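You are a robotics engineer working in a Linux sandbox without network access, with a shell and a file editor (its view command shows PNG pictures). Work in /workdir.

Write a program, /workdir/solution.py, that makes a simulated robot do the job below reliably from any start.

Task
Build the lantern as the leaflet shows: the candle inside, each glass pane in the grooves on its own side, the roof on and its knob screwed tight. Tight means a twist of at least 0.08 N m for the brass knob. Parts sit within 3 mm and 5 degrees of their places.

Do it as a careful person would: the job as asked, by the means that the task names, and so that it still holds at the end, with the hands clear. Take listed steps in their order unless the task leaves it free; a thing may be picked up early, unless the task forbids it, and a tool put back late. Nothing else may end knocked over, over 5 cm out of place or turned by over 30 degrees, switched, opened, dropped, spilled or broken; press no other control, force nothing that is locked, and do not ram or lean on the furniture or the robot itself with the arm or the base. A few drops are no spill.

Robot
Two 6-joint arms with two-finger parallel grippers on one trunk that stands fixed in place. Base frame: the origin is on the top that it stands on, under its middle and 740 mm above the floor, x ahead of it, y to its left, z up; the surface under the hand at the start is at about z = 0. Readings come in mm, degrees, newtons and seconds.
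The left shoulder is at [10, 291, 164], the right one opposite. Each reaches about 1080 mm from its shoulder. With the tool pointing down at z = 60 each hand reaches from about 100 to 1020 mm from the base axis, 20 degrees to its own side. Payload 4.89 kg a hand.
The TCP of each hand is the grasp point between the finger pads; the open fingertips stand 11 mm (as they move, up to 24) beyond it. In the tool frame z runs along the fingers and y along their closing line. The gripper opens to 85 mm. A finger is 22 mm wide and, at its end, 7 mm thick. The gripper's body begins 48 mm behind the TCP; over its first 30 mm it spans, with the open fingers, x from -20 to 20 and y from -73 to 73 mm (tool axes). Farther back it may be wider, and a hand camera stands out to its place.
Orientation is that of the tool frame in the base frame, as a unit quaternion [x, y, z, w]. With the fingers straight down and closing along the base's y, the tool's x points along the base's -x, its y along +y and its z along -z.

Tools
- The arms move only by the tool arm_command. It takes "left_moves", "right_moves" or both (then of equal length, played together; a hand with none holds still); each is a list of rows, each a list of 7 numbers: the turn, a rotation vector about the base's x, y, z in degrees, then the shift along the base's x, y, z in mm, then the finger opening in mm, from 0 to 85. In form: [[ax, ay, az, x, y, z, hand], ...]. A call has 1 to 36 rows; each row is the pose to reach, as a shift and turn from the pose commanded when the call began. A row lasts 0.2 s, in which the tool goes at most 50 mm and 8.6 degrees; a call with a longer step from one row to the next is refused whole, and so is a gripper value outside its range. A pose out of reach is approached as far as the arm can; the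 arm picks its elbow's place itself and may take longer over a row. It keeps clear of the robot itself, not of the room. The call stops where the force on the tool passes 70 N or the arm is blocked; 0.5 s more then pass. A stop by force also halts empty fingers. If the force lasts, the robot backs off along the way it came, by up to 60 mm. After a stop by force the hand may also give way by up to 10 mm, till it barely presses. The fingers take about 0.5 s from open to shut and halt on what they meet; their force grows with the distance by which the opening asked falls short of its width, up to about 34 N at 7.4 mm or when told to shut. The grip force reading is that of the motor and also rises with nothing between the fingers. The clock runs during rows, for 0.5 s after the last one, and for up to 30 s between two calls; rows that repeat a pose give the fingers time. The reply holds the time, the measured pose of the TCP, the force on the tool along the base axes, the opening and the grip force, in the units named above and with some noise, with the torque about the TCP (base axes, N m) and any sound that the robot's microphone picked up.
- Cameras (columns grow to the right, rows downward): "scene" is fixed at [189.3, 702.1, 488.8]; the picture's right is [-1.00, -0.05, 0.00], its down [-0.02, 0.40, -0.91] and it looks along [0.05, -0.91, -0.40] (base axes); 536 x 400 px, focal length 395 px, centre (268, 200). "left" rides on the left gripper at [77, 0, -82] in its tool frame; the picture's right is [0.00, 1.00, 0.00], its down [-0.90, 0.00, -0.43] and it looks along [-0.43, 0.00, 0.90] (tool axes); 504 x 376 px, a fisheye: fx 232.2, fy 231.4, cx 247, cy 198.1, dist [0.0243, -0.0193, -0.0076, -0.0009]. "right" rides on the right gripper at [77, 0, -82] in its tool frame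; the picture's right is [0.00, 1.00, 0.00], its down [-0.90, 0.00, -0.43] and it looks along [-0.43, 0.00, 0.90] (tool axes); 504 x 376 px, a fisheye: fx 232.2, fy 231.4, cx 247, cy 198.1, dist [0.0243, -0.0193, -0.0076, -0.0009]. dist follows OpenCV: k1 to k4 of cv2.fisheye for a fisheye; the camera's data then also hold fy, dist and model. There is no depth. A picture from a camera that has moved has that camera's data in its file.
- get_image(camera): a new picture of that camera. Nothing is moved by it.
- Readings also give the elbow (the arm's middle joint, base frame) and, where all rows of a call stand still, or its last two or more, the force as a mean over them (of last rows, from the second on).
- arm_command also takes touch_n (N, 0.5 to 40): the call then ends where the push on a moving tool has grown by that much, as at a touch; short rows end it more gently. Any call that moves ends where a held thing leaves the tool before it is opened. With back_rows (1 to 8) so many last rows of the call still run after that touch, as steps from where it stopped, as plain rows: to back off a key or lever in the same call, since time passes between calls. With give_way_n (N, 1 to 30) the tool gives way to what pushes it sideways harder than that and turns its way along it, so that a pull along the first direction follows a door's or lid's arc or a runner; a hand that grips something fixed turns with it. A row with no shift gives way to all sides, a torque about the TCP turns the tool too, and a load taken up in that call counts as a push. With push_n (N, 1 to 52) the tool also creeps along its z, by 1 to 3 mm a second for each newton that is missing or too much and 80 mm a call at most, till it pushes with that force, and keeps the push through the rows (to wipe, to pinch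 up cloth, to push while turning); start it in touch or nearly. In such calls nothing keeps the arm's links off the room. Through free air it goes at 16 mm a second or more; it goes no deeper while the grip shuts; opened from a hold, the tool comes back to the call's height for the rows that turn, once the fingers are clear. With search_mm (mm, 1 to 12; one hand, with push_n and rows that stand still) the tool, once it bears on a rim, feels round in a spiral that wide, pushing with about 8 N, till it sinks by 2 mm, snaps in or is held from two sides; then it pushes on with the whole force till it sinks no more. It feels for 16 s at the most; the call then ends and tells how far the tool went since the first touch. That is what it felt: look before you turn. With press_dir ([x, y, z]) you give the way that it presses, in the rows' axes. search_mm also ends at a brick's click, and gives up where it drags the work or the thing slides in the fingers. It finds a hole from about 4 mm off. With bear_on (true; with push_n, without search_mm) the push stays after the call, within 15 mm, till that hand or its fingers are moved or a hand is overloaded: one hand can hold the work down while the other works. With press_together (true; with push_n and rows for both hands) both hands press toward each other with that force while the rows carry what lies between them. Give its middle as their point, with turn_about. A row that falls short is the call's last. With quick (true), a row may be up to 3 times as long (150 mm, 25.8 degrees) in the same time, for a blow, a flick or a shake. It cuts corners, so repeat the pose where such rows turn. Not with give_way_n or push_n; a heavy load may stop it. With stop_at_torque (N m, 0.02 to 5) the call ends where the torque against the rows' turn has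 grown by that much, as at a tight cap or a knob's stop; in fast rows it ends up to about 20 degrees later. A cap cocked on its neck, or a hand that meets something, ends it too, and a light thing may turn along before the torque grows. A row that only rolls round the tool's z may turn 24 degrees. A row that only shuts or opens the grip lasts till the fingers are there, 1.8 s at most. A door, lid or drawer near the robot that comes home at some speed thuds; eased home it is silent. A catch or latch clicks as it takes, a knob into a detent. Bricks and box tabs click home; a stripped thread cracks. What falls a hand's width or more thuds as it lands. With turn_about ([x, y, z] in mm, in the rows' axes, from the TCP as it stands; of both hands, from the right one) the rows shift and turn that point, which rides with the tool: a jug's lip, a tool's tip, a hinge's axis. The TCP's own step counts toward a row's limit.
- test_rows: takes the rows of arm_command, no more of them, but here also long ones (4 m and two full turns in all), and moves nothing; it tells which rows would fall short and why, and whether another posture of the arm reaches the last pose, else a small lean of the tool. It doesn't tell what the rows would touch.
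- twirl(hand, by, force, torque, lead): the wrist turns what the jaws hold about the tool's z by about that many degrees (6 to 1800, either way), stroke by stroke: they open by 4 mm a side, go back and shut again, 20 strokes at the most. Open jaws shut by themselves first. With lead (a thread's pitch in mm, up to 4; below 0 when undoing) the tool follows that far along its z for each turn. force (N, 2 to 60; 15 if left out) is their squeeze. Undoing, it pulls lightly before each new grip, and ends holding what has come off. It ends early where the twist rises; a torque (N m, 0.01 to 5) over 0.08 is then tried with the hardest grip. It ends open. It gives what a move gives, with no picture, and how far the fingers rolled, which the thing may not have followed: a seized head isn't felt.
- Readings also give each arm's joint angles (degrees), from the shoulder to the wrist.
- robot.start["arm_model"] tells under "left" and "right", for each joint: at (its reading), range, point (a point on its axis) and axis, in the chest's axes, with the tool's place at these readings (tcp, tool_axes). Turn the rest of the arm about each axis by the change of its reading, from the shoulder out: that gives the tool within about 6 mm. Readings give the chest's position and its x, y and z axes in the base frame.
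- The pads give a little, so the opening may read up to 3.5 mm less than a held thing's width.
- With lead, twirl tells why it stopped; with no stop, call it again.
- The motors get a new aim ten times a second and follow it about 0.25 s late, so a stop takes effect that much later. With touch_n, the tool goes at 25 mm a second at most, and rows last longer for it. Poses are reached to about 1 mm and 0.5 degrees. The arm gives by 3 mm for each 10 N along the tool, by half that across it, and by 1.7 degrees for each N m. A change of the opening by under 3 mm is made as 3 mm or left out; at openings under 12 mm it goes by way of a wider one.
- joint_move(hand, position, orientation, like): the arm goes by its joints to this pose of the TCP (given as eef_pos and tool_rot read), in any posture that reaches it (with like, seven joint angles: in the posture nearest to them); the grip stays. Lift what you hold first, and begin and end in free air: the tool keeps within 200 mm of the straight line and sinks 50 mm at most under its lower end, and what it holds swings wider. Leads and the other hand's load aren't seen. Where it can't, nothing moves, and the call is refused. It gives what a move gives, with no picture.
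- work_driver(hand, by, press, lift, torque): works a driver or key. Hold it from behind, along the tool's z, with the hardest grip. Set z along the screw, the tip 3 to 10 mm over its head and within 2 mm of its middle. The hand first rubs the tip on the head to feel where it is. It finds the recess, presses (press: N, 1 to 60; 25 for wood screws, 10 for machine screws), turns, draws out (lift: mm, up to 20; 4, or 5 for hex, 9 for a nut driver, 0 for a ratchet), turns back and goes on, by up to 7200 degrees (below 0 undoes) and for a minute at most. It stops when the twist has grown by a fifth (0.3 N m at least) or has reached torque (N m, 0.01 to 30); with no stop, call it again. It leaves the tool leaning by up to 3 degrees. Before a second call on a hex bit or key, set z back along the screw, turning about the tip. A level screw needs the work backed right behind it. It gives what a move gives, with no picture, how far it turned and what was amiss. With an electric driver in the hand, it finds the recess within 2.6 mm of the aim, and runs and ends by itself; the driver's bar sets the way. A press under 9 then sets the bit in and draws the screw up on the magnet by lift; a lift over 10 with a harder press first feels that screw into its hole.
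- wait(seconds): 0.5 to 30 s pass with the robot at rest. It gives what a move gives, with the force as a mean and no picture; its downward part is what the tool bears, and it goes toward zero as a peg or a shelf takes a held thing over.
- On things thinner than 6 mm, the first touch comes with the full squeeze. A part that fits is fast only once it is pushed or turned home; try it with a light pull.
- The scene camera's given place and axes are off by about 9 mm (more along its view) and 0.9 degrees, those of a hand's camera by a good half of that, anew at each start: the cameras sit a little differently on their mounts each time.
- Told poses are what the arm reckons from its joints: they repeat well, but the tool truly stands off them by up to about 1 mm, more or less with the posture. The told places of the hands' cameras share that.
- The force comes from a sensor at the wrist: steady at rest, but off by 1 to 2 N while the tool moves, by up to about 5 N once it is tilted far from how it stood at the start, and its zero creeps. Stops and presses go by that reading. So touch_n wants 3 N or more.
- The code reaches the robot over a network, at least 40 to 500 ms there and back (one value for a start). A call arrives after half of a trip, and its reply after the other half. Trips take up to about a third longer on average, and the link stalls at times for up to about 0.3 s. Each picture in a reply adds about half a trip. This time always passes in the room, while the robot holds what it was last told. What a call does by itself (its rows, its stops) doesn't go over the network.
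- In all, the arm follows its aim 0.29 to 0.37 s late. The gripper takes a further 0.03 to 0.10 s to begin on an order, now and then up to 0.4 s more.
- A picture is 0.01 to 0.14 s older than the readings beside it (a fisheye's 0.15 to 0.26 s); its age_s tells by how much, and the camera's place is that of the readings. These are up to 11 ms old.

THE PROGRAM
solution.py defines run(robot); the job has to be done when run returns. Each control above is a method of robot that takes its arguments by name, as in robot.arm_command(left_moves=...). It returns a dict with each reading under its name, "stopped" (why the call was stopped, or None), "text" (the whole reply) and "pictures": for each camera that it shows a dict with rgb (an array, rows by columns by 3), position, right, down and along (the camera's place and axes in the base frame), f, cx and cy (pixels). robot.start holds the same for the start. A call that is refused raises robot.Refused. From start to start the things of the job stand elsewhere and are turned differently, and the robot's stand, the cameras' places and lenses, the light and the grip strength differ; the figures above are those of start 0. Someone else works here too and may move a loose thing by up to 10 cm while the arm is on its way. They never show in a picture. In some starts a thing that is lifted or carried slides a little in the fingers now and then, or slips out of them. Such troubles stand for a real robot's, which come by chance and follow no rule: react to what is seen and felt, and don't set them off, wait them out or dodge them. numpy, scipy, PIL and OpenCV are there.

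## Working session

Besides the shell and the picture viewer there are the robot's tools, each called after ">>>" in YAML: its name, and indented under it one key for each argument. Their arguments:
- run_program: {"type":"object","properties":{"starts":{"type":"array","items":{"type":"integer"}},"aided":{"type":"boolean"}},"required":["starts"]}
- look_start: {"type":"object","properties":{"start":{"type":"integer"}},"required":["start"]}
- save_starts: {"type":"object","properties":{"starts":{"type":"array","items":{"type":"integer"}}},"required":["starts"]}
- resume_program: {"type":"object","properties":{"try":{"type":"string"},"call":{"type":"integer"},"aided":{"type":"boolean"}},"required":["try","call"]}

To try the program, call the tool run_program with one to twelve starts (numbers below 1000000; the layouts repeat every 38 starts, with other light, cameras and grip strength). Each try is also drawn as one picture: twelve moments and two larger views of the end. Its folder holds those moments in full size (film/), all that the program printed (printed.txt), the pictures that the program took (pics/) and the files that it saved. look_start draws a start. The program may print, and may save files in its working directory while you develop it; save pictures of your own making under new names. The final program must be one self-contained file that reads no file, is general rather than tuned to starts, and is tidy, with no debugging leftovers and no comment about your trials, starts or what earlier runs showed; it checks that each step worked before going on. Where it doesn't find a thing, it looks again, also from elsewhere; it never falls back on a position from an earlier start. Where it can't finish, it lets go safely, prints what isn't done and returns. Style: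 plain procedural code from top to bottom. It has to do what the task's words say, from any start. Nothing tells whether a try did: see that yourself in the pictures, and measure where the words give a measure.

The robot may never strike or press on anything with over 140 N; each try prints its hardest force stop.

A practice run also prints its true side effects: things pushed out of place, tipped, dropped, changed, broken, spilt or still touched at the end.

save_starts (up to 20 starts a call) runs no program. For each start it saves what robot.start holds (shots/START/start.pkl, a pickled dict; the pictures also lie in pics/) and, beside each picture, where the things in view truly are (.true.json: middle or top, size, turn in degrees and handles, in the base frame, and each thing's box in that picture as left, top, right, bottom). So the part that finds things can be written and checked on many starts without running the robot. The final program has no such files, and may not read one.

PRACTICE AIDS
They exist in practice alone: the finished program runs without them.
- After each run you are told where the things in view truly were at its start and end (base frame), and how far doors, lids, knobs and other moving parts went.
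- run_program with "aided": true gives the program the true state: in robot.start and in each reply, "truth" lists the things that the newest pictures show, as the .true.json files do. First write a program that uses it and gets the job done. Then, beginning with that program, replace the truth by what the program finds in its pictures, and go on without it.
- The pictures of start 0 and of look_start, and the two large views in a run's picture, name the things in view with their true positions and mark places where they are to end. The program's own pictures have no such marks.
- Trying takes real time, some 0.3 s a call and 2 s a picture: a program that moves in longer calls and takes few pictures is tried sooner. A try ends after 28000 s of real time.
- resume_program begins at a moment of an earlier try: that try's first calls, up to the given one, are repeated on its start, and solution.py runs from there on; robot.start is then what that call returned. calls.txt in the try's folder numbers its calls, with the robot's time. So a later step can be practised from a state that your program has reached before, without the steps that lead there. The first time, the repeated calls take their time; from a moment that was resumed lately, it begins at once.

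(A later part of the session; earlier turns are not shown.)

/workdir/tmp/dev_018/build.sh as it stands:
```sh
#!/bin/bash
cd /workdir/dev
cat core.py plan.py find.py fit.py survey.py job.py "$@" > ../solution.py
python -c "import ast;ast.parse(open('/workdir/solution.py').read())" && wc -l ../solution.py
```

```bash
cd /workdir; cat dev/job.py
```

```text
# ---------------------------------------------------------------- choosing how to move a part

GRIP_HEIGHT = {"candle": 28.5, "post": 110, "pane": 94, "roof": 56, "knob": 26}
GRIP_EVERY = {"candle": 15, "post": 90, "pane": 180, "roof": 90, "knob": 15}
WIDTH = {"candle": 37, "post": 16, "pane": 3, "roof": 28, "knob": 25.5}
OPENING = {"candle": 58, "post": 36, "pane": 24, "roof": 50, "knob": 45}
DEPTH = {"candle": 7, "post": 18, "pane": 112, "roof": 9, "knob": 5}
LOOK_FROM = {"candle": 15, "post": 65, "pane": 30, "roof": 20, "knob": 15}
TOUCH = {"candle": 4, "post": 7, "pane": 5, "roof": 6, "knob": 4}
PLAY = {"candle": 1.2, "post": 1.8, "pane": 1.2, "roof": 1.1, "knob": 1.1}
SHORTFALL = {"candle": 4, "post": 6, "pane": 10, "roof": 3, "knob": 1.8}
SEARCHES = ([(0, 0), (1.2, 0), (-1.2, 0), (0, 0.8), (0, -0.8), (0, 0)],
            [(0, 0), (2.4, 0), (-2.4, 0), (1, 1), (-1, -1), (1, -1), (-1, 1), (0, 1.8), (0, -1.8), (0, 0)])


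def grips_of(name):
    """Poses of the tool, in the part's frame, at which it can hold the part; each with its lean."""
    return [(abs(lean), pointing_down([0, 0, GRIP_HEIGHT[kind(name)] - 12], yaw) @
             frame([0, 0, 0], turn([0, lean, 0])) @ frame(-12 * UP))
            for lean in (0, -15, 15, -28) for yaw in range(0, 360, GRIP_EVERY[kind(name)])]


def places_of(name, first_side=None):
    """Poses in the base's frame at which the part is where it belongs."""
    if kind(name) == "post":
        return free_sockets()
    if kind(name) == "pane":
        side = 90 * (PANES.index(name) + (state["first side"] if first_side is None else first_side))
        return [standing(spin(side) @ vec(0, -45, 22), side + flip) for flip in (0, 180)]
    height = {"candle": 22, "roof": 125, "knob": 184}[name]
    return [standing(height * UP, yaw) for yaw in range(0, 360, 90 if name == "roof" else 60)]


def column_room(hand, poses, name, grips):
    """Room for the hand on its way straight between each of the poses and the height at which it carries the part."""
    level, gap = travel_height(GRIP_HEIGHT[kind(name)]), OPENING[kind(name)]
    lower = [shifted(pose, UP * t * max(0, level - pose[2, 3])) for pose in poses for t in (0, 0.25, 0.55)]
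    loads = [load_spheres(name, grip) for grip in grips]
    return np.minimum(clearance(hand, lower, gap, [name]).reshape(-1, 3).min(1),
                      clearance(hand, [raised(pose, level) for pose in poses], gap, [name], loads))


def turn_cost(a, b):
    return 0.008 * abs(wrap(heading(a[:3, 1]) - heading(b[:3, 1])))


def best_place(hand, name, grip, places):
    """Merit of the best of the places for a part that is held with this grip, and that place."""
    poses = [state["things"]["base"] @ place @ grip for place in places]
    room = column_room(hand, poses, name, [grip])
    merits = [min(r, 12) - turn_cost(pose, pointing_down([0, 0, 0], 0)) for r, pose in zip(room, poses)]
    return max(merits), places[int(np.argmax(merits))]


def best_grip(name, places):
    """Merit of the best way to take the part to one of the places, with the hand and the grip for it."""
    best = (-np.inf, None, None)
    for hand in HANDS:
        grips = grips_of(name)
        poses = [state["things"][name] @ grip for _, grip in grips]
        rooms = column_room(hand, poses, name, [grip for _, grip in grips])
        merits = [min(room, 12) - 0.4 * lean - turn_cost(pose, state[hand]["aim"]) - (state[hand]["aim"][2, 3] > 600) * 2
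                  - 4 * sum(gap_between(pose, failed)[1] < 20 for failed in state["failed grips"])
                  for room, (lean, _), pose in zip(rooms, grips, poses)]
        for k in np.argsort(merits)[::-1]:
            if merits[k] > best[0]:
                shortage = min(0, best_place(hand, name, grips[k][1], places)[0] - 10)
                best = max(best, (merits[k] + shortage, hand, grips[k][1]), key=lambda way: way[0])
    return best


def roomiest(hand, poses):
    """The first of the poses that leaves the hand enough room, or else the one that leaves most."""
    load = load_of(hand)
    poses = [raised(pose, travel_height(hang_of(pose, load))) for pose in poses]
    return poses[int(np.argmax(np.minimum(clearance(hand, poses, state[hand]["gap"], load=load), 10)))]


def level_shift(pose, x, y):
    """The tool's pose shifted along the level directions of its own x and y."""
    across = pose[:3, 1] * [1, 1, 0]
    return shifted(pose, x * np.cross(UP, across) + y * across)


# ---------------------------------------------------------------- taking a part

def locate(name, views, shift, least=0.35):
    """Correct the pose of a thing that stands about where it was last seen."""
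    pose, shares = fit_edges(views, name, state["things"][name], spread_of(name, shift))
    if shares.min() < least:
        raise Trouble(f"the {name} is not where it was")
    record(name, pose)
    return pose


def holds(hand):
    return abs(reading(hand, "finger_gap") - state[hand]["held"]["width"]) < 2


def check_hold(hand):
    if not holds(hand):
        raise Trouble(f"the {state[hand]['held']['name']} is not between the fingers")


def look_at_load(hand, lifted=True):
    """Take a picture and correct from it how the part sits in the fingers; once lifted, it may slide down or swing."""
    check_hold(hand)
    held, view = state[hand]["held"], look(hand)
    name, across = held["name"], view["tool"][:3, 1]
    pose = view["load"][name]
    pads = frame(apply(pose, UP * (GRIP_HEIGHT[kind(name)] - 10)), np.stack([np.cross(across, UP), across, UP], 1))
    x, z, pitch = (0.4, 6, 5) if lifted else (1.2, 0.3, 0.05)
    if kind(name) in ENDS:
        pose = fit_ends(view, name, pose, pads, vec(x, z, pitch / 2))
        pose = fit_edges([view], name, pose, (0, 0.4, 0, 0.2, 0, 0.4), (2.5, 1.5), pads)[0]
    else:
        yaw, pitch = float(name == "roof"), pitch * (name != "knob")
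        starts = [moved(pose, pads, [0, 0, dz], [0, angle, 0]) for dz, angle in ((0, 0), (-z, 0), (0, 2 * pitch), (0, -2 * pitch))]
        slid, better = max((fit_edges([view], name, start, (x, 0.4, z, 0.3, pitch, 4 * yaw), (10, 5, 2.5, 1.5), pads)
                            for start in starts), key=lambda fit: fit[1][0])
        pose, share = fit_edges([view], name, pose, (x, 0.4, 0.3, 0.2, 0.1, yaw), (2.5, 1.5), pads)
        if better[0] > share[0] + 0.1:
            pose = slid
    held["grip"] = np.linalg.inv(pose) @ view["tool"]
    view["load"][name] = pose
    return view


def upright_grip(pose, grip):
    """The tool's pose for a grip on a part that leans a little: at its place on the part, but not leaning with it."""
    return frame(apply(pose, grip[:3, 3]), spin(yaw_of(pose)) @ grip[:3, :3])


def approach(hand, name, grip):
    """Look at the part from aside and from above; returns its pose and that of the tool for this grip."""
    things, on_table = state["things"], not state[OTHER[hand]]["held"]
    goal, least = things[name] @ grip, 0.35 if on_table else 0.22
    travel(hand, roomiest(hand, [level_shift(goal, x, y) for x in (-30, 0, 30) for y in (65, -65)]), gap=OPENING[kind(name)])
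    views = [look(hand)]
    if on_table:
        seen = refine(name, things[name], views)[0]
        things[name] = seen @ standing([0, 0, 0], 90 * round(wrap(yaw_of(things[name]) - yaw_of(seen)) / 90))
    travel(hand, shifted(upright_grip(locate(name, views, 2, least), grip), 52 * UP))
    views.append(look(hand))
    if on_table and kind(name) in HOLDER:
        things[name] = best_fit(views, name, things[name], 4)[0]
    pose = locate(name, views if kind(name) == "pane" else views[1:], 2, least)
    if kind(name) == "post":
        things[name] = turn_to_grooves(views, pose)
    return things[name], upright_grip(pose, grip)


def weight_on(hand):
    order("wait", seconds=0.6)
    return -reading(hand, "wrist_force")[2]


def grasp(hand, name, pose, goal, origin):
    """Come down over the part to the goal and shut the fingers; origin is where it can be set down again."""
    settle(hand, shifted(goal, 45 * UP), np.zeros(3), 0.7)
    state[hand]["unloaded"] = weight_on(hand)
    go(hand, shifted(state[hand]["aim"], -45 * UP), step=5, touch_n=6)
    state["handled"].add(name)
    go(hand, gap=0, rest=2)
    state[hand]["held"] = {"name": name, "grip": centred(tool_pose(hand), pose, name), "from": origin,
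                           "width": WIDTH[kind(name)], "by top": True}


def take(name):
    """Grip the part in the way that suits its place best, and lift it."""
    things = state["things"]
    if name == PANES[0]:
        state["first side"] = max(range(4), key=lambda side: min(
            best_grip(pane, places_of(pane, side))[0] for pane in PANES if pane in things))
    for _ in range(2):
        merit, hand, grip = best_grip(name, places_of(name))
        if merit < -22 - 4 * len(state["failed grips"]):
            raise Trouble(f"no arm can get at the {name}")
        state["hand"] = hand
        state["failed grips"].append(things[name] @ grip)
        pose, goal = approach(hand, name, grip)
        if best_place(hand, name, np.linalg.inv(pose) @ goal, places_of(name))[0] > min(merit, 4):
            break
    grasp(hand, name, pose, goal, goal)
    origin = state[hand]["aim"]
    things.pop(name)
    look_at_load(hand, lifted=False)
    go(hand, shifted(origin, 24 * UP), step=4, rest=0)
    if kind(name) in HOLDER and weight_on(hand) - state[hand]["unloaded"] > 2.9:
        move(hand, origin, step=4, touch_n=6)
        let_go(hand)
        raise Trouble(f"the {HOLDER[kind(name)]} came up with the {name}")
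    check_hold(hand)
    state["failed grips"].clear()


def let_go(hand):
    """Open the fingers a little wider than what is between them."""
    state[hand]["held"] = None
    move(hand, shifted(state[hand]["aim"], 0.6 * UP), gap=min(85.0, float(reading(hand, "finger_gap")) + 17), rest=2)


def set_down(hand):
    """Take the held part back to where it came from and leave it there."""
    origin = state[hand]["held"]["from"]
    travel(hand, shifted(origin, 25 * UP))
    move(hand, shifted(origin, -2 * UP), step=2, touch_n=4)
    let_go(hand)
    go(hand, shifted(state[hand]["aim"], 40 * UP), step=15)


def centred(tool, pose, name):
    """The grip on a part that stood at the pose, once the pads have centred and straightened it."""
    grip = np.linalg.inv(pose) @ tool
    across = grip[:3, 1] * [1, 1, 0]
    if kind(name) in ("post", "pane"):
        across = np.round(across)
    across /= np.linalg.norm(across)
    axes = turn(np.degrees(np.cross(grip[:3, 1], across))) @ grip[:3, :3]
    return frame(grip[:3, 3] - across * (grip[:3, 3] @ across), axes)


# ---------------------------------------------------------------- putting a part in

def settle(hand, goal, point, tolerance):
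    """Bring a point that rides with the tool over its goal, trying out the arm's small steps."""
    aim, lags, tried = goal, [], []
    for _ in range(6):
        go(hand, aim)
        reached = apply(tool_pose(hand), point)
        error = np.linalg.norm((reached - apply(goal, point))[:2])
        if error < tolerance:
            return
        tried.append((error, aim))
        lags.append((reached - apply(aim, point)) * [1, 1, 0])
        aim = shifted(goal, -np.mean(lags, 0))
    go(hand, min(tried, key=lambda entry: entry[0])[1])


def seat_for(name, place, views):
    """Where the part has to go: a pane between its two posts as they stand, any other part by the base."""
    seat = state["things"]["base"] @ place
    if kind(name) != "pane":
        return seat
    tops = []
    for post in sorted(POSTS, key=lambda post: np.linalg.norm(state["things"][post][:3, 3] - seat[:3, 3]))[:2]:
        pose, _ = fit_edges(views, post, state["things"][post], (0.3, 0.3, 0, 0.25, 0.25, 1), (2, 1.5))
        tops.append(apply(pose, 130 * UP))
    yaw = yaw_of(seat) + wrap(heading(tops[1] - tops[0]) - yaw_of(seat), 180)
    return standing(at_height(np.mean(tops, 0), seat[2, 3]), yaw)


def way_in(hand, name, seat):
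    """Poses of the tool that take the part from just above the rim to a little below its seat.

    A pane dips one corner into its groove first, eases that post outward and levels out. It then weaves
    to and fro, so that an edge that rides on the lip of its groove drops in.
    """
    grip, depth = state[hand]["held"]["grip"], DEPTH[kind(name)]
    poses = [shifted(seat, UP * (depth + 5)) @ grip]
    if kind(name) == "pane":
        entries = [[seat @ frame([side * (41 + x), 0, depth + z], turn([0, side * tilt, 0])) @ frame([-41 * side, 0, 0]) @ grip
                    for x, z, tilt in ((-1.8, 5, 6), (-1.8, -5, 6), (1.6, -5, 6), (1.6, -5, 0), (0, -7, 0))] for side in (1, -1)]
        stages = max(entries, key=lambda stages: clearance(hand, stages[:2], 3).min())
        poses = stages[:1] + [pose for a, b in zip(stages, stages[1:]) for pose in steps_between(a, b, 1.2, 0.8)]
        poses += [seat @ frame([0, 2.5 * np.sin(k * np.pi / 6), depth - 7 - k]) @ grip for k in range(1, 25)]
        depth -= 36
    heights = np.r_[np.arange(depth + 4, depth - 6, -1), np.arange(depth - 6, 10, -3), np.arange(min(depth - 6, 10), -6, -1)]
    return poses + [shifted(seat, UP * height) @ grip for height in heights]


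def sink(hand, name, seat, poses):
    """Lower the part through the poses till it touches; returns how far above its seat it is then."""
    grip = state[hand]["held"]["grip"]
    settle(hand, poses[0], np.linalg.inv(grip)[:3, 3], 0.3)
    lag = (state[hand]["aim"] - poses[0])[:3, 3]
    move(hand, *[shifted(pose, lag) for pose in poses[1:]], rest=0, touch_n=TOUCH[kind(name)])
    check_hold(hand)
    return (tool_pose(hand) @ np.linalg.inv(grip))[2, 3] - seat[2, 3]


def feel_in(hand, name, place, search):
    """Look from close by and try the offsets of the search in turn; returns whether the part has gone in."""
    held, depth = state[hand]["held"], DEPTH[kind(name)]
    hover = shifted(state["things"]["base"] @ place @ held["grip"], UP * (depth + LOOK_FROM[kind(name)]))
    asides = [level_shift(hover, 0, side * 14 * (kind(name) in ENDS)) for side in (1, -1)]
    travel(hand, min(asides, key=lambda pose: gap_between(pose, state["things"]["base"])[0]))
    views = [look_at_load(hand)]
    if name != "roof":
        locate("base", views, 1.0, 0.3)
    seat, rim = seat_for(name, place, views), depth
    way = way_in(hand, name, seat)
    go(hand, at_level(way[0], hover[2, 3]), rest=0)
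    for x, y in PLAY[kind(name)] * np.array(search):
        poses = [level_shift(pose, x, y) for pose in way]
        above = sink(hand, name, seat, poses)
        if above < rim - depth + SHORTFALL[kind(name)]:
            return True
        rim = max(rim, above)
        go(hand, raised(state[hand]["aim"], poses[0][2, 3]), step=4, rest=0)
        if kind(name) == "pane" and above < depth - 15:
            break
    return False


def shows(name, pose, view):
    """Whether the picture shows the part at the pose: a pane by its colour, any other part by its edges."""
    if kind(name) == "pane":
        points = apply(pose, lattice([-28, -14, 0, 14, 28], [0], [40, 70, 98]))
        return votes([view], points[None], blocks(state["things"], [name]))[..., COLOURS.index(name)].mean() > 0.12
    found, share = fit_edges([view], name, pose, spread_of(name, 2), (3, 1.5))
    return share[0] > 0.45 and gap_between(found, pose)[0] < 5


def confirm(hand, name, place, above):
    """Look at the part's place from above it, at a pane's from beside that, and count the part in if it is there."""
    things = state["things"]
    things[name] = things["base"] @ place
    if kind(name) == "pane":
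        above = roomiest(hand, sorted([level_shift(above, 0, y) for y in (65, -65)],
                                      key=lambda pose: -gap_between(pose, things["base"])[0]))
    travel(hand, above)
    if not shows(name, things[name], look(hand)):
        raise Trouble(f"the {name} is not to be seen in its place")
    state["built"][name] = place


def put(hand):
    """Carry the held part to the lantern, feel it into its place, let go and see that it has stayed there."""
    things, held = state["things"], state[hand]["held"]
    name = held["name"]
    place = best_place(hand, name, held["grip"], places_of(name))[1]
    back = -150 if name == "roof" else -60
    for search in SEARCHES:
        centre = frame(things["base"][:3, 3], (things["base"] @ place @ held["grip"])[:3, :3])
        shifts = ((back, 0), (back, 60), (back, -60), (0, back), (0, -back), (0, 0))
        travel(hand, roomiest(hand, [level_shift(centre, x, y) for x, y in shifts]))
        locate("base", [look_at_load(hand)], 4)
        if feel_in(hand, name, place, search):
            break
    else:
        raise Trouble(f"the {name} does not go in")
    let_go(hand)
    go(hand, shifted(state[hand]["aim"], 52 * UP), step=15)
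    confirm(hand, name, place, state[hand]["aim"])


def tighten(hand):
    """Screw the knob down till the wrist feels it go tight."""
    things, built = state["things"], state["built"]
    for _ in range(6):
        poses = [pointing_down(things["knob"][:3, 3] + UP * GRIP_HEIGHT["knob"], yaw) for yaw in range(0, 360, 30)]
        room = np.minimum(column_room(hand, poses, "knob", []), 60)
        goal = poses[int(np.argmax(room + np.roll(room, 2) + np.roll(room, -2)))]
        travel(hand, shifted(goal, 45 * UP), gap=OPENING["knob"])
        view = look(hand)
        locate("base", [view], 4)
        if not shows("knob", things["knob"], view):
            del built["knob"]
            raise Trouble("the knob is not on the roof")
        goal = frame(things["knob"][:3, 3] + UP * GRIP_HEIGHT["knob"], goal[:3, :3])
        settle(hand, shifted(goal, 30 * UP), np.zeros(3), 0.4)
        go(hand, shifted(state[hand]["aim"], -31 * UP), step=5, touch_n=6)
        reply = order("twirl", hand=hand, by=900, force=15, torque=0.12, lead=1.0)
        state[hand].update(aim=tool_pose(hand), gap=OPENING["knob"])
        built["knob"] = raised(shifted(built["knob"], -UP * abs(reply.get("fingers rolled", 0)) / 360), 178)
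        record("base", things["base"])
        go(hand, shifted(state[hand]["aim"], 45 * UP), step=15)
        if "torque asked for" in (reply["stopped"] or ""):
            state["tight"] = True
            return
    raise Trouble("the knob does not go tight")
```

```bash
cd /workdir; cat dev/fallen.py dev/rescue.py
```

```text
# ---------------------------------------------------------------- finding a part that has fallen

COLOUR_OF = {"candle": "white", "post": "walnut", "roof": "copper", "knob": "brass"}
WAIST = {"candle": 8, "post": 65, "pane": 54, "roof": 41, "knob": 15.5}
PIECES = {"post": [BODIES["post"]], "pane": [BODIES["pane"]], "candle": [BODIES["candle"][::3]],
          "roof": [np.r_[BODIES["roof"], ring(14, 30)], np.r_[ring(14, 30), ring(14, 52)]],
          "knob": [np.r_[ring(6.7, 0, 12), ring(6.7, 10, 12)], np.r_[ring(6.7, 6.5, 12), BODIES["knob"][36::3]]]}


def waist_of(name, pose):
    return pose @ frame(UP * WAIST[kind(name)])


def tilt_of(pose):
    return float(np.degrees(np.arccos(np.clip(pose[2, 2], -1, 1))))


def rolled_level(name, pose):
    """The pose of a lying part, turned about its own axis till its x is level and its y points up."""
    axes = spin(heading(pose[:3, 2]) + 90) @ turn([tilt_of(pose), 0, 0])
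    return frame(waist_of(name, pose)[:3, 3], axes) @ frame(-UP * WAIST[kind(name)])


def spot_fallen(name, views):
    """Where the part's colour shows, for a post also the way in which it lies, and how well it shows."""
    if kind(name) == "post":
        shapes = [(np.c_[[-54, -27, 0, 27, 54], np.zeros(5), heights], lattice([-40, 0, 40], [-26, 26], [heights[2]]), range(0, period, 6))
                  for heights, period in (([14] * 5, 180), ([38] * 5, 180), ([14, 22, 30, 38, 46], 360))]
    else:
        radius = {"pane": 34, "roof": 45, "candle": 10, "knob": 6}[kind(name)]
        shapes = [(ring(radius, z), ring(2 * radius + 12, z), [0]) for z in (14, 30)]
    if kind(name) == "pane":
        shapes.append((lattice([-33, 0, 33], [0], [30, 70]), lattice([-75, 75], [0], [50]), range(0, 180, 10)))
    colour = COLOUR_OF.get(kind(name), name)
    grid = survey_grid(views, vec(340, -20, 0), vec(380, 640), 4, blocks(state["things"], [name]))
    matches = [(*best_match(grid, [(colour, 1, inner), (colour, -0.7, outer)], yaws, robot_places()), inner[:, 2].mean())
               for inner, outer, yaws in shapes]
    pose, score, height = max(matches, key=lambda match: match[1])
    return at_level(pose, height), score


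def paint(canvas, view, pieces, pose, value):
    """Fill the silhouettes of convex pieces."""
    for piece in pieces:
        pixels = np.round(8 * project(view, apply(pose, piece))).astype(np.int32)
        cv2.fillConvexPoly(canvas, cv2.convexHull(pixels), value, shift=3)
    return canvas


def gain_map(name, view):
    """For each pixel, what speaks for or against the part being there; nothing does where other parts are."""
    likeness = colour_maps(view)[..., COLOURS.index(COLOUR_OF.get(kind(name), name))]
    pixels = np.dstack(np.indices(likeness.shape)[::-1])
    gain = ((likeness - 0.4) * unhidden(view, on_level(view, pixels, 10), STAND)).astype(np.float32)
    for other, pose in state["things"].items():
        if other in PARTS and other != name:
            paint(gain, view, PIECES[kind(other)], pose, 0)
    return gain


def search_pose(name, views, spot):
    """The pose near the spot in which the part covers most of its colour, by drawing ever closer guesses."""
    random, gains = np.random.default_rng(0), [gain_map(name, view) for view in views]
    scatter = np.ptp(np.concatenate(PIECES[kind(name)]), axis=0).max() / 20

    def rated(pose):
        if kind(name) == "post" and lean_of(pose) > 40:
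            pose = rolled_level(name, pose)
        lowest = apply(pose, np.concatenate(PIECES[kind(name)]))[:, 2].min()
        pose = shifted(pose, UP * (-lowest if lowest < 12 else 21 - lowest if lowest < 32 else 0))
        pieces = [body_of(name, pose)] if kind(name) == "post" else PIECES[kind(name)]
        masks = [paint(np.zeros(gain.shape, np.uint8), view, pieces, pose, 1) for view, gain in zip(views, gains)]
        return sum(cv2.mean(gain, mask)[0] * cv2.countNonZero(mask) for gain, mask in zip(gains, masks)), pose

    turns = [*Rotation.random(300, random).as_matrix(), *(turn(random.normal(0, 8, 3)) for _ in range(30)),
             *(turn(random.normal(0, 8, 3)) @ turn([0, 90, 0]) @ spin(90) for _ in range(70))]
    guesses = [rated(spot @ frame(random.normal(0, scatter, 3), axes) @ frame(-UP * WAIST[kind(name)])) for axes in turns]
    for size in np.geomspace(1, 0.05, 14):
        guesses = sorted(guesses, key=lambda guess: -guess[0])[:12]
        guesses += [rated(moved(pose, waist_of(name, pose), random.normal(0, 1.6 * scatter * size, 3), random.normal(0, 25 * size, 3)))
                    for _, pose in guesses for _ in range(14)]
    return max(guesses, key=lambda guess: guess[0])[1]


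def groove_line(name, face, view, heights):
    """Along the face of a post that looks along x: above zero where the view shows a groove, below where it shows none."""
    strip = apply(face, lattice([8], np.linspace(-6, 6, 25), heights).reshape(25, -1, 3))
    eye = apply(np.linalg.inv(face), view["pose"][:3, 3])
    seen = unhidden(view, strip[12], blocks(state["things"], [name]))
    if eye[0] < 0.6 * abs(eye[1]) or seen[50:-50].sum() < 25:
        return 0 * heights
    light = gaussian_filter1d(sample(np.log(view["rgb"].astype(np.float32).mean(2) + 6), project(view, strip)), 1.5)
    line = (np.minimum(light[:-12], light[12:]) - light[6:-6]).max(0)
    depth = np.median(line[50:-50][seen[50:-50]])
    return (np.clip(line, 0, depth) - depth / 2) * seen * (depth > 0.17)


def ends_evidence(name, pose, views):
    """How much speaks for a post's top being where the pose has it, and how far along itself the post has to shift.

    Its grooves run out at its top and end short of its foot.
    """
    heights = np.arange(-30, 161)
    groove = sum(groove_line(name, pose @ standing([0, 0, 0], yaw), view, heights) for view in views for yaw in range(0, 360, 90))
    line = apply(pose, lattice([-5, 5], [8], heights)).reshape(2, -1, 3)
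    wood = votes(views, line, blocks(state["things"], [name]))[..., COLOURS.index("walnut")].mean(0)
    wood -= np.median(wood) / 2
    matches = [max((groove[first + k:first + k + 113].sum() + wood[30 + k:160 + k].sum() - 0.01 * k * k, k) for k in range(-15, 16))
               for first in (47, 30)]
    return (matches[0][0] - matches[1][0]) / 8, max(matches)[1]


def top_evidence(name, pose, view):
    """How much the view speaks for the part's top being where the pose has it.

    A pane has its white blossom above the middle; a candle has its amber flame in the middle of its top.
    """
    if kind(name) == "pane":
        points = [apply(pose, lattice(range(-12, 13, 4), [0], heights)) for heights in (range(62, 75, 3), range(34, 47, 3))]
        upper, lower = votes([view], np.array(points), [])[..., COLOURS.index("white")].mean(1)
        return upper - lower
    eye = apply(np.linalg.inv(pose), view["pose"][:3, 3])
    facing = np.round(eye[2] / np.linalg.norm(eye))
    warmth = np.log(view["rgb"].astype(np.float32) + 10) @ np.float32([1, 0, -1])
    middle, rim = sample(warmth, project(view, apply(pose, [ring(radius, 16 * (facing > 0)) for radius in (1.5, 12)])))
    return (np.median(middle) - np.median(rim) - 0.3) * facing


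def hole_depth(pose, view):
    """How much darker than its rim the middle of a standing knob is from above, as it is with the thread up."""
    top = standing(waist_of("knob", pose)[:3, 3])
    light = np.log(view["rgb"].astype(np.float32).mean(2) + 10)
    middle, rim = sample(light, project(view, apply(top, [ring(1.5, 15), ring(5.5, 15)])))
    return np.median(rim) - np.median(middle)


def right_way_up(name, pose, views):
    """The pose, turned end over end if the pictures say so; None if they do not tell top from foot."""
    if name == "roof":
        return pose
    if kind(name) == "post":
        evidence, shift = ends_evidence(name, pose, views)
        pose = pose @ frame(shift * UP)
    else:
        evidence = sum(top_evidence(name, pose, view) for view in views)
    if abs(evidence) < 0.3:
        return None
    return pose if evidence > 0 else moved(pose, waist_of(name, pose), [0, 0, 0], [0, 180, 0])


def side_look(hand, name, direction, view):
    """A pose of the tool, as low as may be, from which its camera sees the whole part from that direction."""
    pose = state["things"][name]
    middle, ends = waist_of(name, pose)[:3, 3], apply(pose, lattice([-6, 6], [0], np.linspace(0, 2 * WAIST[kind(name)], 7)))
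    for height, slant, aside, yaw in lattice((60, 95, 130, 190), (0.9, 0.6), (0, 25, -25), (0, 85, -85, 45, -45)):
        eye = middle + spin(direction) @ vec(slant * (height + 70), aside, 0)
        goal = pointing_down(at_height(eye, height), direction + 180 + yaw) @ frame([-CAMERA_AT[0], 0, 0])
        seen = {**view, "pose": goal @ np.linalg.inv(view["tool"]) @ view["pose"], "tool": goal}
        if unhidden(seen, ends, blocks(state["things"], [name])).all():
            if clearance(hand, [shifted(goal, rise * UP) for rise in (0, 40, 80, 130)], 85).min() > 10:
                return goal
    return None


def examine(name, spot):
    """Look at the spot from above and from two sides; returns the part's pose, how well it fits, and the views."""
    rounds = [[pointing_down(at_height(spot[:3, 3] + offset, 195), yaw) for yaw in (0, 60, -60, 120, -120)]
              for offset in ring(70, 0, 3)]
    hand = state["hand"] = max(HANDS, key=lambda hand: sum(min(clearance(hand, poses, 85).max(), 60) for poses in rounds))
    views = []
    for poses in rounds:
        if clearance(hand, poses, 85).max() > 0:
            travel(hand, roomiest(hand, poses), gap=85)
            views.append(look(hand))
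    if not views:
        raise Trouble(f"no arm can get at the {name}")
    pose = state["things"][name] = search_pose(name, views, spot)
    spot = standing(waist_of(name, pose)[:3, 3], heading(pose[:3, 2]))
    for side in {"candle": (0, 180), "knob": (90, 210, 330)}.get(name, (90, -90)):
        goal = side_look(hand, name, yaw_of(spot) + side, views[0])
        if goal is not None:
            travel(hand, goal)
            views.append(look(hand))
    pose = search_pose(name, views, spot)
    spread = (3, 3, 3, 5, 5, 5 * (kind(name) in ("pane", "roof") or lean_of(pose) < 40))
    return *fit_edges(views, name, pose, spread, (4, 2.5, 1.5), waist_of(name, pose)), views

# ---------------------------------------------------------------- picking up a part that has fallen

SIDE_WIDTH = {"candle": 37, "post": 16, "pane": 82}
SIDE_HEIGHTS = {"candle": [-5], "post": [65, 45, 25], "pane": [54, 40, 26]}
SIDE_DEPTH = {"candle": 15, "post": 17, "pane": 11}
RESTING = {"candle": 19, "post": 8, "pane": 1.5}


def laid(name, pose):
    """The pose of a lying part with its x made level and its y up, and flat on the table if it nearly is."""
    middle = waist_of(name, pose)[:3, 3]
    if abs(90 - tilt_of(pose)) < 6 and middle[2] < RESTING[kind(name)] + 5:
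        axes = spin(heading(pose[:3, 2])) @ turn([0, 90, 0])
        pose = frame(at_height(middle, RESTING[kind(name)]), axes) @ frame(-UP * WAIST[kind(name)])
    return rolled_level(name, pose)


def side_grips(name):
    """Poses of the tool, in the frame of a laid part, at which it holds the part with its camera toward the foot."""
    return [frame([0, SIDE_DEPTH[kind(name)], height], spin(-90) @ turn([0, 90, 0])) for height in SIDE_HEIGHTS[kind(name)]]


def pick_room(hand, name, goal, gap):
    """Room for the hand on its way along its own z to the goal; little if the tool leans far."""
    poses = [goal @ frame(-back * UP) for back in (3, 25, 55)]
    poses += [raised(poses[-1], height) for height in (140, travel_height(60))]
    return min(clearance(hand, poses, gap, [name]).min(), 50 - tilt_of(goal @ frame([0, 0, 0], DOWN)), 12)


def pushes_along(body, shift):
    """Poses of the shut fingers behind a body, on the table or on a low support; each with its stroke and a cost."""
    way, middle = shift / np.linalg.norm(shift), body.mean(0)
    across = np.cross(UP, way)
    for aside in (0, 24, -24):
        lane = body[np.abs((body - middle) @ across - aside) < 9]
        if len(lane):
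            rear = lane[np.argmin(lane @ way)]
            for back, floor, yaw in lattice((15, 26), (0, 22) if rear[2] > 21 else (0,), range(0, 360, 45)):
                tips = at_height(middle + aside * across + ((rear - middle) @ way - back) * way, floor + 4)
                for lean, toward in ((0, 0), (26, 0), (26, 55), (26, -55)):
                    pose = frame(tips + 0.15 * lean * UP, turn(lean * spin(toward) @ across) @ spin(heading(way) + yaw) @ DOWN)
                    yield pose @ frame(-24 * UP), shift + (back - 10) * way, 0.1 * (abs(aside) + lean)


def push_free(name, pose):
    """Push the part with the shut fingers, past what stands around it, to where it has more room."""
    x, y, low, high = BLOCKS[kind(name)][0]
    body = apply(pose, lattice(np.linspace(-x, x, 2 + x // 6), np.linspace(-y, y, 2 + y // 6), np.linspace(low, high, 12)))
    obstacles = blocks(state["things"], [name]) + STAND

    def room(points):
        return from_blocks(np.c_[points, np.zeros(len(points))][:, None], obstacles)

    def merit(shift):
        rubbing = sum(np.maximum(np.minimum(room(body), 5) - room(body + t * shift), 0).mean() for t in (0.1, 0.3, 0.6, 1))
        return np.minimum(room((body + shift) * [1, 1, 0] + 5 * UP), 35).mean() - 15 * rubbing

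    ways = []
    for shift in sorted(np.r_[ring(50, 0, 24), ring(25, 0, 12)], key=merit)[-8:]:
        pushes, worth = list(pushes_along(body, shift)), merit(shift)
        down = [shifted(start @ frame(-min(rise, 45) * UP), max(0, rise - 45) * UP) for start, _, _ in pushes for rise in (0, 20, 45, 130)]
        along = [shifted(start, t * push) for start, push, _ in pushes for t in (0.35, 0.7, 1)]
        for hand in HANDS:
            spaces = np.minimum(clearance(hand, down, 0).reshape(-1, 4).min(1), clearance(hand, along, 0, [name]).reshape(-1, 3).min(1))
            ways += [(worth + 0.5 * min(space, 6) - cost - turn_cost(start, state[hand]["aim"]), hand, start, push)
                     for space, (start, push, cost) in zip(spaces, pushes) if space > 1]
    if not ways:
        raise Trouble(f"no arm can get at the {name}")
    _, hand, start, push = max(ways, key=lambda way: way[0])
    state["hand"] = hand
    travel(hand, start @ frame(-45 * UP), gap=0)
    if move(hand, start, *steps_between(start, shifted(start, -9 * UP), 1), step=3, touch_n=3.5):
        go(hand, shifted(state[hand]["aim"], 0.8 * UP))
    move(hand, shifted(state[hand]["aim"], push), step=4, touch_n=8)
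    go(hand, shifted(state[hand]["aim"], -0.1 * push), shifted(state[hand]["aim"], 50 * UP - 0.1 * push), step=10)


def pick_up(name, pose, views):
    """Grip a part that leans by its top and one that lies by its sides; returns whether there was room for that."""
    lying, gap = tilt_of(pose) > 40, OPENING[kind(name)]
    width, grips = WIDTH[kind(name)], [grip for _, grip in grips_of(name)]
    offers = dict.fromkeys(HANDS, [])
    if lying:
        if name == "roof" or kind(name) == "pane" and abs(pose[2, 0]) > 0.12:
            return False
        straight = [grip for lean, grip in grips_of(name) if lean == 0]
        offers = {hand: [(best_place(OTHER[hand], name, grip, places_of(name))[0], grip) for grip in straight] for hand in HANDS}
        width, grips = SIDE_WIDTH[kind(name)], side_grips(name)
        gap, pose = min(85, width + 12), laid(name, pose)
    ways = []
    for hand in HANDS:
        for grip in grips:
            placing = max(merit for merit, _ in offers[hand]) if lying else best_place(hand, name, grip, places_of(name))[0]
            room = pick_room(hand, name, pose @ grip, gap)
            if room > 1.5 and all(gap_between(pose @ grip, failed)[0] > 8 for failed in state["failed grips"]):
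                ways.append((room + min(placing, 8) + 0.1 * grip[2, 3] + (hand == state["hand"]), hand, grip))
    if not ways:
        return False
    _, hand, grip = max(ways, key=lambda way: way[0])
    state["hand"] = hand
    travel(hand, pose @ grip @ frame(-55 * UP), gap=gap)
    views = [look(hand)]
    pose = fit_edges(views, name, pose, (2, 0.3, 2, 0.2, 2, 0) if lying else (2, 2, 0.3, 0.2, 0.2, 2), (3, 1.5), waist_of(name, pose))[0]
    goal = pose @ grip
    state["failed grips"].append(goal)
    settle(hand, goal @ frame(-12 * UP), np.zeros(3), 0.5)
    if move(hand, state[hand]["aim"] @ frame(UP * (12 + 6 * lying)), step=1, touch_n=4) and kind(name) != "pane":
        go(hand, state[hand]["aim"] @ frame(-2.5 * UP))
    move(hand, gap=width - 9 if width > 60 else 0, rest=2)
    deeper = (np.linalg.inv(goal) @ tool_pose(hand))[2, 3]
    state[hand]["held"] = {"name": name, "grip": grip @ frame(deeper * UP), "from": state[hand]["aim"], "width": width,
                           "by top": not lying, "offers": offers[hand]}
    state["things"].pop(name)
    check_hold(hand)
    go(hand, shifted(state[hand]["aim"], 30 * UP), step=5)
    check_hold(hand)
    state["failed grips"].clear()
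    return True


def leaning(point, toward, lean, yaw):
    """The tool with the point between its fingertips, leaning toward a heading and closing across that."""
    return standing(point, toward) @ frame([0, 0, 0], turn([0, lean, 0])) @ pointing_down(17 * UP, yaw)


def turn_over(pose):
    """Grip the fallen knob with the tool leaning toward its top and set it down in the open, leaning the other way.

    Returns whether there was room for that.
    """
    head, tilt, gap = apply(pose, 14 * UP), tilt_of(pose), OPENING["knob"]
    towards = range(0, 360, 30) if tilt > 160 else [heading(pose[:3, 2])]
    ways = [(pick_room(hand, "knob", leaning(head, toward, lean, yaw), gap), hand, toward, lean, yaw)
            for hand, toward, lean, yaw in product(HANDS, towards, (28, 14, 0), (180, 0))]
    room, hand, toward, lean, yaw = max(ways, key=lambda way: min(way[0], 6) * 8 + way[3] + way[4] / 12 + (way[1] == state["hand"]))
    if room < 1.5:
        return False
    goal, state["hand"] = leaning(head, toward, lean, yaw), hand
    spots = level_grid(vec(350, 100 * SIDE[hand]), vec(90, 240), 30, 14).reshape(-1, 3)
    spots = spots[np.argsort(from_blocks(np.c_[spots, 0 * spots[:, 0]][:, None], blocks(state["things"], ["knob"]) + STAND))[-12:]]
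    ends = [(back, leaning(spot, toward, max(lean - tilt, -back), yaw))
            for back, spot, toward in product((55, 38), spots, range(0, 360, 45))]
    rooms = clearance(hand, [shifted(end, rise * UP) for _, end in ends for rise in (0, 100, 240)], gap, ["knob"]).reshape(-1, 3).min(1)
    end = ends[np.argmax([8 * min(room, 8) + back - turn_cost(end, goal) for room, (back, end) in zip(rooms, ends)])][1]
    travel(hand, goal @ frame(-55 * UP), gap=gap)
    settle(hand, goal @ frame(-20 * UP), np.zeros(3), 0.6)
    go(hand, state[hand]["aim"] @ frame(20 * UP), step=3, touch_n=5)
    go(hand, gap=0, rest=2)
    state[hand]["held"] = {"name": "knob", "grip": np.linalg.inv(state["things"].pop("knob")) @ goal, "from": end,
                           "width": WIDTH["knob"], "by top": False}
    check_hold(hand)
    set_down(hand)
    return True


def hand_over(giver):
    """Hold the part upright for the other hand, which takes it by its top."""
    things, taker, held = state["things"], OTHER[giver], state[giver]["held"]
    name = held["name"]
    travel(giver, pointing_down([380, 0, 350], -30 * SIDE[giver]))
    go(giver, state[giver]["aim"] @ frame([0, 0, 0], turn([0, -90, 0])))
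    check_hold(giver)
    things[name] = tool_pose(giver) @ np.linalg.inv(held["grip"])

    def best_offer():
        rooms = clearance(taker, [things[name] @ grip for _, grip in held["offers"]], OPENING[kind(name)], [name])
        return things[name] @ held["offers"][np.argmax(np.minimum(rooms, 12) + [merit for merit, _ in held["offers"]])][1]

    for _ in range(2):
        pose, goal = approach(taker, name, np.linalg.inv(things[name]) @ best_offer())
        if gap_between(goal, best_offer())[1] < 45:
            break
    grasp(taker, name, pose, goal, frame(at_height(held["from"][:3, 3], GRIP_HEIGHT[kind(name)]), goal[:3, :3]))
    check_hold(taker)
    let_go(giver)
    state["hand"] = taker
    go(giver, state[giver]["aim"] @ frame(-70 * UP), step=15)
    make_way_for(taker)
    things.pop(name)
    look_at_load(taker, lifted=False)


def check_place(name, place):
    """Look from close by whether a part has dropped into its place."""
    base = state["things"]["base"]
    _, hand, grip = max(((best_place(hand, name, grip, [place])[0] - lean, hand, grip)
                         for hand in HANDS for lean, grip in grips_of(name)), key=lambda way: way[0])
    state["hand"] = hand
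    go(hand, gap=OPENING[kind(name)])
    confirm(hand, name, place, shifted(base @ place @ grip, 52 * UP))


def recover(name):
    """Find a part that may have fallen, and pick it up unless it stands upright."""
    things = state["things"]
    spot, score = spot_fallen(name, state["views"])
    if score < 0.5 and name in things:
        if kind(name) == "post":
            return state["doubtful"].discard(name)
        spot = waist_of(name, things[name])
    elif score < 0.38:
        place = max(places_of(name), key=lambda place: mark_score(name, things["base"] @ place, state["views"]))
        if kind(name) == "post" or mark_score(name, things["base"] @ place, state["views"]) < 0.2:
            raise Trouble(f"the {name} is not to be seen")
        return check_place(name, place)
    things.pop(name, None)
    pose, shares, views = examine(name, spot)
    things[name] = pose
    for place in places_of(name) if kind(name) in ("candle", "pane") and lean_of(pose) < 4 else []:
        if gap_between(waist_of(name, pose), waist_of(name, things["base"] @ place))[0] < 3.5:
            return check_place(name, place)
    guess = standing(waist_of(name, pose)[:3, 3], heading(pose[:3, 1]) - 90)
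    upright, upright_shares = stand_on_table_or_holder(name, guess, views)
    if name == "knob":
        least = 0.35 if lean_of(pose) < 42 and np.median([hole_depth(pose, view) for view in views]) < 0.4 else np.inf
    else:
        least = 0.35 if lean_of(pose) < 6 else max(0.6, shares.mean())
    if upright_shares.mean() > least:
        state["doubtful"].discard(name)
        return record(name, upright)
    if shares.mean() < 0.25:
        raise Trouble(f"cannot make out how the {name} lies")
    if name == "knob" and turn_over(pose):
        raise Trouble("the knob had to be turned over")
    righted = None if name == "knob" else right_way_up(name, pose, views)
    if righted is None or not pick_up(name, righted, views):
        push_free(name, pose)
        raise Trouble(f"the {name} had to be pushed into the open")
```

```bash
cd /workdir; cat dev/main.py dev/survey.py dev/t.py dev/build.sh dev/s.sh
```

```text
# ---------------------------------------------------------------- the job

def begin(robot):
    state.update({"robot": robot, "reply": robot.start, "things": {}, "built": {}, "failed grips": [],
                  "handled": set(), "doubtful": set(), "hand": "right", "tight": False})
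    for hand in HANDS:
        pose = tool_pose(hand)
        state[hand] = {"aim": pose, "gap": 85.0, "fix": np.zeros(12), "held": None,
                       "mount": axes_of(robot.start["pictures"][hand]).T @ pose[:3, :3],
                       "shoulder": vec(*robot.start["arm_model"][hand]["point"][0]) + robot.start["chest position"]}


def take_stock(name, attempt):
    """After a mishap: go up and find everything anew. A part that is still held by its top is kept for two more tries."""
    order("wait", seconds=1.0)
    state["doubtful"] = state["handled"] & {name}
    for hand in HANDS:
        if state[hand]["held"] and not holds(hand):
            let_go(hand)
    for hand in HANDS:
        if state[hand]["held"]:
            state["things"].pop(name, None)
            if not state[hand]["held"]["by top"] or attempt % 3 == 2:
                set_down(hand)
    hand = state["hand"]
    views = overview(hand, attempt)
    if not state[hand]["held"]:
        views += overview(OTHER[hand], attempt)
    if not find_all(views):
        raise Trouble("the base is not to be seen")


def next_part():
    return next((name for name in PARTS if name not in state["built"]), "knob")


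def work_on(name):
    """Do what is next to do for the part."""
    held = state[state["hand"]]["held"]
    if held and not held["by top"]:
        hand_over(state["hand"])
    elif held:
        put(state["hand"])
    elif name in state["built"]:
        tighten(state["hand"])
    elif name in state["doubtful"] or name not in state["things"]:
        recover(name)
    else:
        take(name)


def build():
    """Put the parts in, one by one; after a mishap look round and go on from how things are then."""
    mishaps, sure = dict.fromkeys(PARTS, 0), True
    while not state["tight"] and mishaps[next_part()] < 12:
        name = next_part()
        try:
            if sure:
                work_on(name)
            else:
                take_stock(name, mishaps[name] - 1)
            sure = True
        except Exception as trouble:
            print(f"At the {name}: {trouble}.")
            mishaps[name] += 1
            sure = False


def withdraw():
    """Set down what is still held and take the hand out of the way."""
    for hand in HANDS:
        if state[hand]["held"]:
            set_down(hand)
    travel(state["hand"], parked(state["hand"]))


def run(robot):
    begin(robot)
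    try:
        first_survey()
        build()
        withdraw()
    except Exception as trouble:
        print(f"Stopped: {trouble}.")
    missing = [name for name in PARTS if name not in state["built"]]
    if missing:
        print("Not done: these parts are not in the lantern:", ", ".join(missing))
    print("The lantern is built and its knob is tight." if state["tight"] else "Not done: the knob is not screwed tight.")

# ---------------------------------------------------------------- surveying the table

YAWS = {"base": range(0, 90, 4), "roof": range(0, 90, 5), "pane": range(0, 180, 5), "leaflet": range(-140, -39, 3)}
LEAST_SCORE = {"base": 0.5, "roof": 0.55, "pane": 0.25, "post": 0.5, "candle": 0.45, "knob": 0.3, "leaflet": 1.3}
HOLDER = {"post": "rack", "pane": "tray"}
FIRST_GUESSES = {"post": [(0, yaw) for yaw in (0, 18, -18, 36, -36)], "pane": [(0, 0), (4, 0), (-4, 0), (0, 6), (0, -6)]}
OVERVIEWS = [(230, 0, 330), (330, 280, 310), (460, 280, 350), (420, 40, 350)]


def spread_of(name, shift):
    """How far a standing thing may be off: in place, in lean and in yaw."""
    return shift, shift, 0, 2.0 * (kind(name) == "pane"), 0, 0 if name in ("candle", "knob") else shift


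def best_fit(views, name, pose, shift, reaches=(5, 2.5, 1.5)):
    """The best of the fits that begin a little to the sides of the pose or turned from it."""
    starts = [pose @ standing([0, y, 0], yaw) for y, yaw in FIRST_GUESSES.get(kind(name), [(0, 0)])]
    return max((fit_edges(views, name, start, spread_of(name, shift), reaches) for start in starts), key=lambda fit: fit[1].mean())


def refine(name, pose, views):
    """Fit a roughly placed thing to the views that are nearest to it."""
    centre = apply(pose, UP * BLOCKS[kind(name)][-1][3])[None]
    views = [view for view in views if unhidden(view, centre, screens_for(name, pose, view))[0] or name == "base"]
    views = sorted(views, key=lambda view: np.linalg.norm(view["pose"][:3, 3] - centre))[:5]
    return best_fit(views, name, pose, 10, (7, 4, 2, 1.5))


def stand_on_table_or_holder(name, pose, views):
    """Fit a thing at the heights at which it can stand: a pane in its tray, a post in its rack or on the table."""
    heights = {"pane": [6], "post": [6, 0, 22]}.get(kind(name), [0])
    lead = 0.02 if name in state["doubtful"] else 0.09
    return max((refine(name, at_level(pose, z), views) for z in heights), key=lambda fit: fit[1].mean() + lead * in_holder(fit[0]))


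def record(name, pose):
    things = state["things"]
    things.update(lantern_at(pose) if name == "base" else {name: pose})
    if kind(name) in HOLDER and name not in state["doubtful"] and in_holder(pose):
        things[f"{HOLDER[kind(name)]} of {name}"] = standing(at_height(pose[:3, 3], 0), yaw_of(pose))


def lantern_marks():
    if "roof" in state["built"]:
        return [(colour, weight, apply(state["built"]["roof"], points)) for colour, weight, points in marks_of("roof")]
    marks = marks_of("base")
    for name, place in state["built"].items():
        if kind(name) == "post":
            marks += [(colour, weight, apply(place, points)) for colour, weight, points in marks_of(name)]
    total = sum(max(0, weight) for _, weight, _ in marks)
    return [(colour, weight / total, points) for colour, weight, points in marks]


def robot_places():
    """Middle and radius of the robot's own feet."""
    return [(np.zeros(3), 65)] + [(state[hand]["shoulder"], 85) for hand in HANDS]


def find_all(views):
    """Find the lantern, the leaflet and all loose parts anew in the views; returns whether the lantern was seen."""
    things, middle = state["things"], vec(340, -20, 0)
    earlier, state["views"] = things.get("base"), views
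    held = [state[hand]["held"]["name"] for hand in HANDS if state[hand]["held"]]
    loose = [name for name in ("roof", *PANES, *POSTS[::-1], "candle", "knob") if name not in state["built"] and name not in held]
    for name in ("base", "leaflet", *state["built"], *loose):
        things.pop(name, None)
    pose, score = best_match(survey_grid(views, middle, vec(440, 640), 7, []), marks_of("leaflet"), YAWS["leaflet"])
    if score > LEAST_SCORE["leaflet"]:
        things["leaflet"] = pose @ frame(133 * UP, turn([54, 0, 0]))
    grid = survey_grid(views, middle, vec(360, 620), 4, blocks(things, [n for n in things if n != "leaflet"]))
    yaws = YAWS["base"] if earlier is None else yaw_of(earlier) + np.arange(-44, 45, 4)
    pose, score = best_match(grid, lantern_marks(), yaws)
    if score < LEAST_SCORE["base"] * (0.7 if state["built"] else 1):
        if earlier is not None:
            record("base", earlier)
        return False
    record("base", refine("base", pose, views)[0])
    taken = robot_places() + [(things[name][:3, 3], 18) for name in state["built"]]
    for name in loose:
        astray = kind(name) == "post" and name in state["doubtful"]
        if astray or name == "candle" or name == "knob" and "candle" not in loose:
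            grid = survey_grid(views, middle, vec(360, 620), 4, blocks(things) + STAND)
        misleading = [(things["base"][:3, 3], 25 if astray else 75)]
        while name not in things and len(misleading) < 4:
            pose, score = best_match(grid, marks_of(name), YAWS.get(kind(name), [0]), taken + misleading)
            if score < LEAST_SCORE[kind(name)]:
                break
            misleading.append((pose[:3, 3], 25))
            pose, shares = stand_on_table_or_holder(name, pose, views)
            if shares.mean() > 0.3:
                record(name, pose)
                taken.append((pose[:3, 3], 28))
    return True


def overview(hand, attempt):
    """Pictures of the hand's half of the table from above; each attempt takes them from other places."""
    views, aside = [], spin(100 * attempt) @ vec(0, 70 * (attempt > 0), 0)
    for x, y, z in OVERVIEWS:
        pose = pointing_down((vec(x, y, z) + aside) * [1, SIDE[hand], 1], 0)
        if clearance(hand, [pose], state[hand]["gap"], load=load_of(hand))[0] > 0:
            travel(hand, pose)
            views.append(look(hand))
    return views


def calibrate_camera(hand):
    """Find the errors of the hand's camera; returns the pictures that were taken for that."""
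    side = SIDE[hand]
    for aside in (0, -70, 50):
        views = []
        for x, y, z, yaw in ((330, 100, 330, 0), (300, 100, 200, 110), (300, 100, 200, 0), (300, 100, 200, -110), (300, 0, 200, 0)):
            go(hand, pointing_down([x, (y + aside) * side, z], yaw * side))
            views.append(look(hand))
        fix, matches = calibrate(views)
        if matches >= 70:
            state[hand]["fix"] = fix
            return [{**view, **corrected(view["picture"], fix)} for view in views]
    raise Trouble(f"the {hand} camera's pictures of the table do not agree")


def first_survey():
    """Calibrate both hand cameras and find everything on the table, looking from more places while a part is missing."""
    for hand in HANDS:
        go(hand, raised(state[hand]["aim"], 330))
    go("right", pointing_down([330, -250, 400], 0), parked("right"))
    views = calibrate_camera("left")
    go("left", pointing_down([280, 120, 380], 0), parked("left"))
    views += calibrate_camera("right")
    for attempt in range(3):
        views += overview("right", attempt) + overview("left", attempt)
        if find_all(views) and all(name in state["things"] for name in PARTS):
            break
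    if "base" not in state["things"]:
        raise Trouble("the base is not to be seen")
from lib import *
load_all(globals())
import re
run,name='051_start139','roof'
state.update(ld(f'/workdir/runs/{run}/state535.pkl'))
print(run,name,ps(state['things'][name]), len(state['failed grips']))
def table(grips):
    rows=[]
    for hand in HANDS:
        poses=[state['things'][name]@g for _,g in grips]
        rooms=column_room(hand,poses,name,[g for _,g in grips])
        for (lean,g),p,r in zip(grips,poses,rooms):
            if r>-25: rows.append((round(min(r,12)-0.4*lean+min(0,best_place(hand,name,g,places_of(name))[0]-10),1),hand,lean,round(r,1),round(best_place(hand,name,g,places_of(name))[0],1),round(yaw_of(p))))
    for r in sorted(rows)[::-1][:6]: print('   ',r)
table(grips_of(name))
GRIP_EVERY['roof']=15; table(grips_of(name))
#!/bin/bash
cd /workdir/dev
cat core.py plan.py find.py fit.py survey.py job.py fallen.py rescue.py main.py "$@" > ../solution.py
python -c "import ast;ast.parse(open('/workdir/solution.py').read())" && wc -l ../solution.py
#!/bin/bash
/workdir/dev/sum.sh $1 "STOP arm|PRINT |ODD|crash|Error|missing \[.+\]" ${2:-150} ${3:-12} | grep -v "head pan" | sed 's/PRINT The lantern is built and its knob is tight./OK/' | tr '\n' '~' | sed -E 's/~\[([0-9]+)\] OK/ OK@\1/g' | tr '~' '\n'
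```

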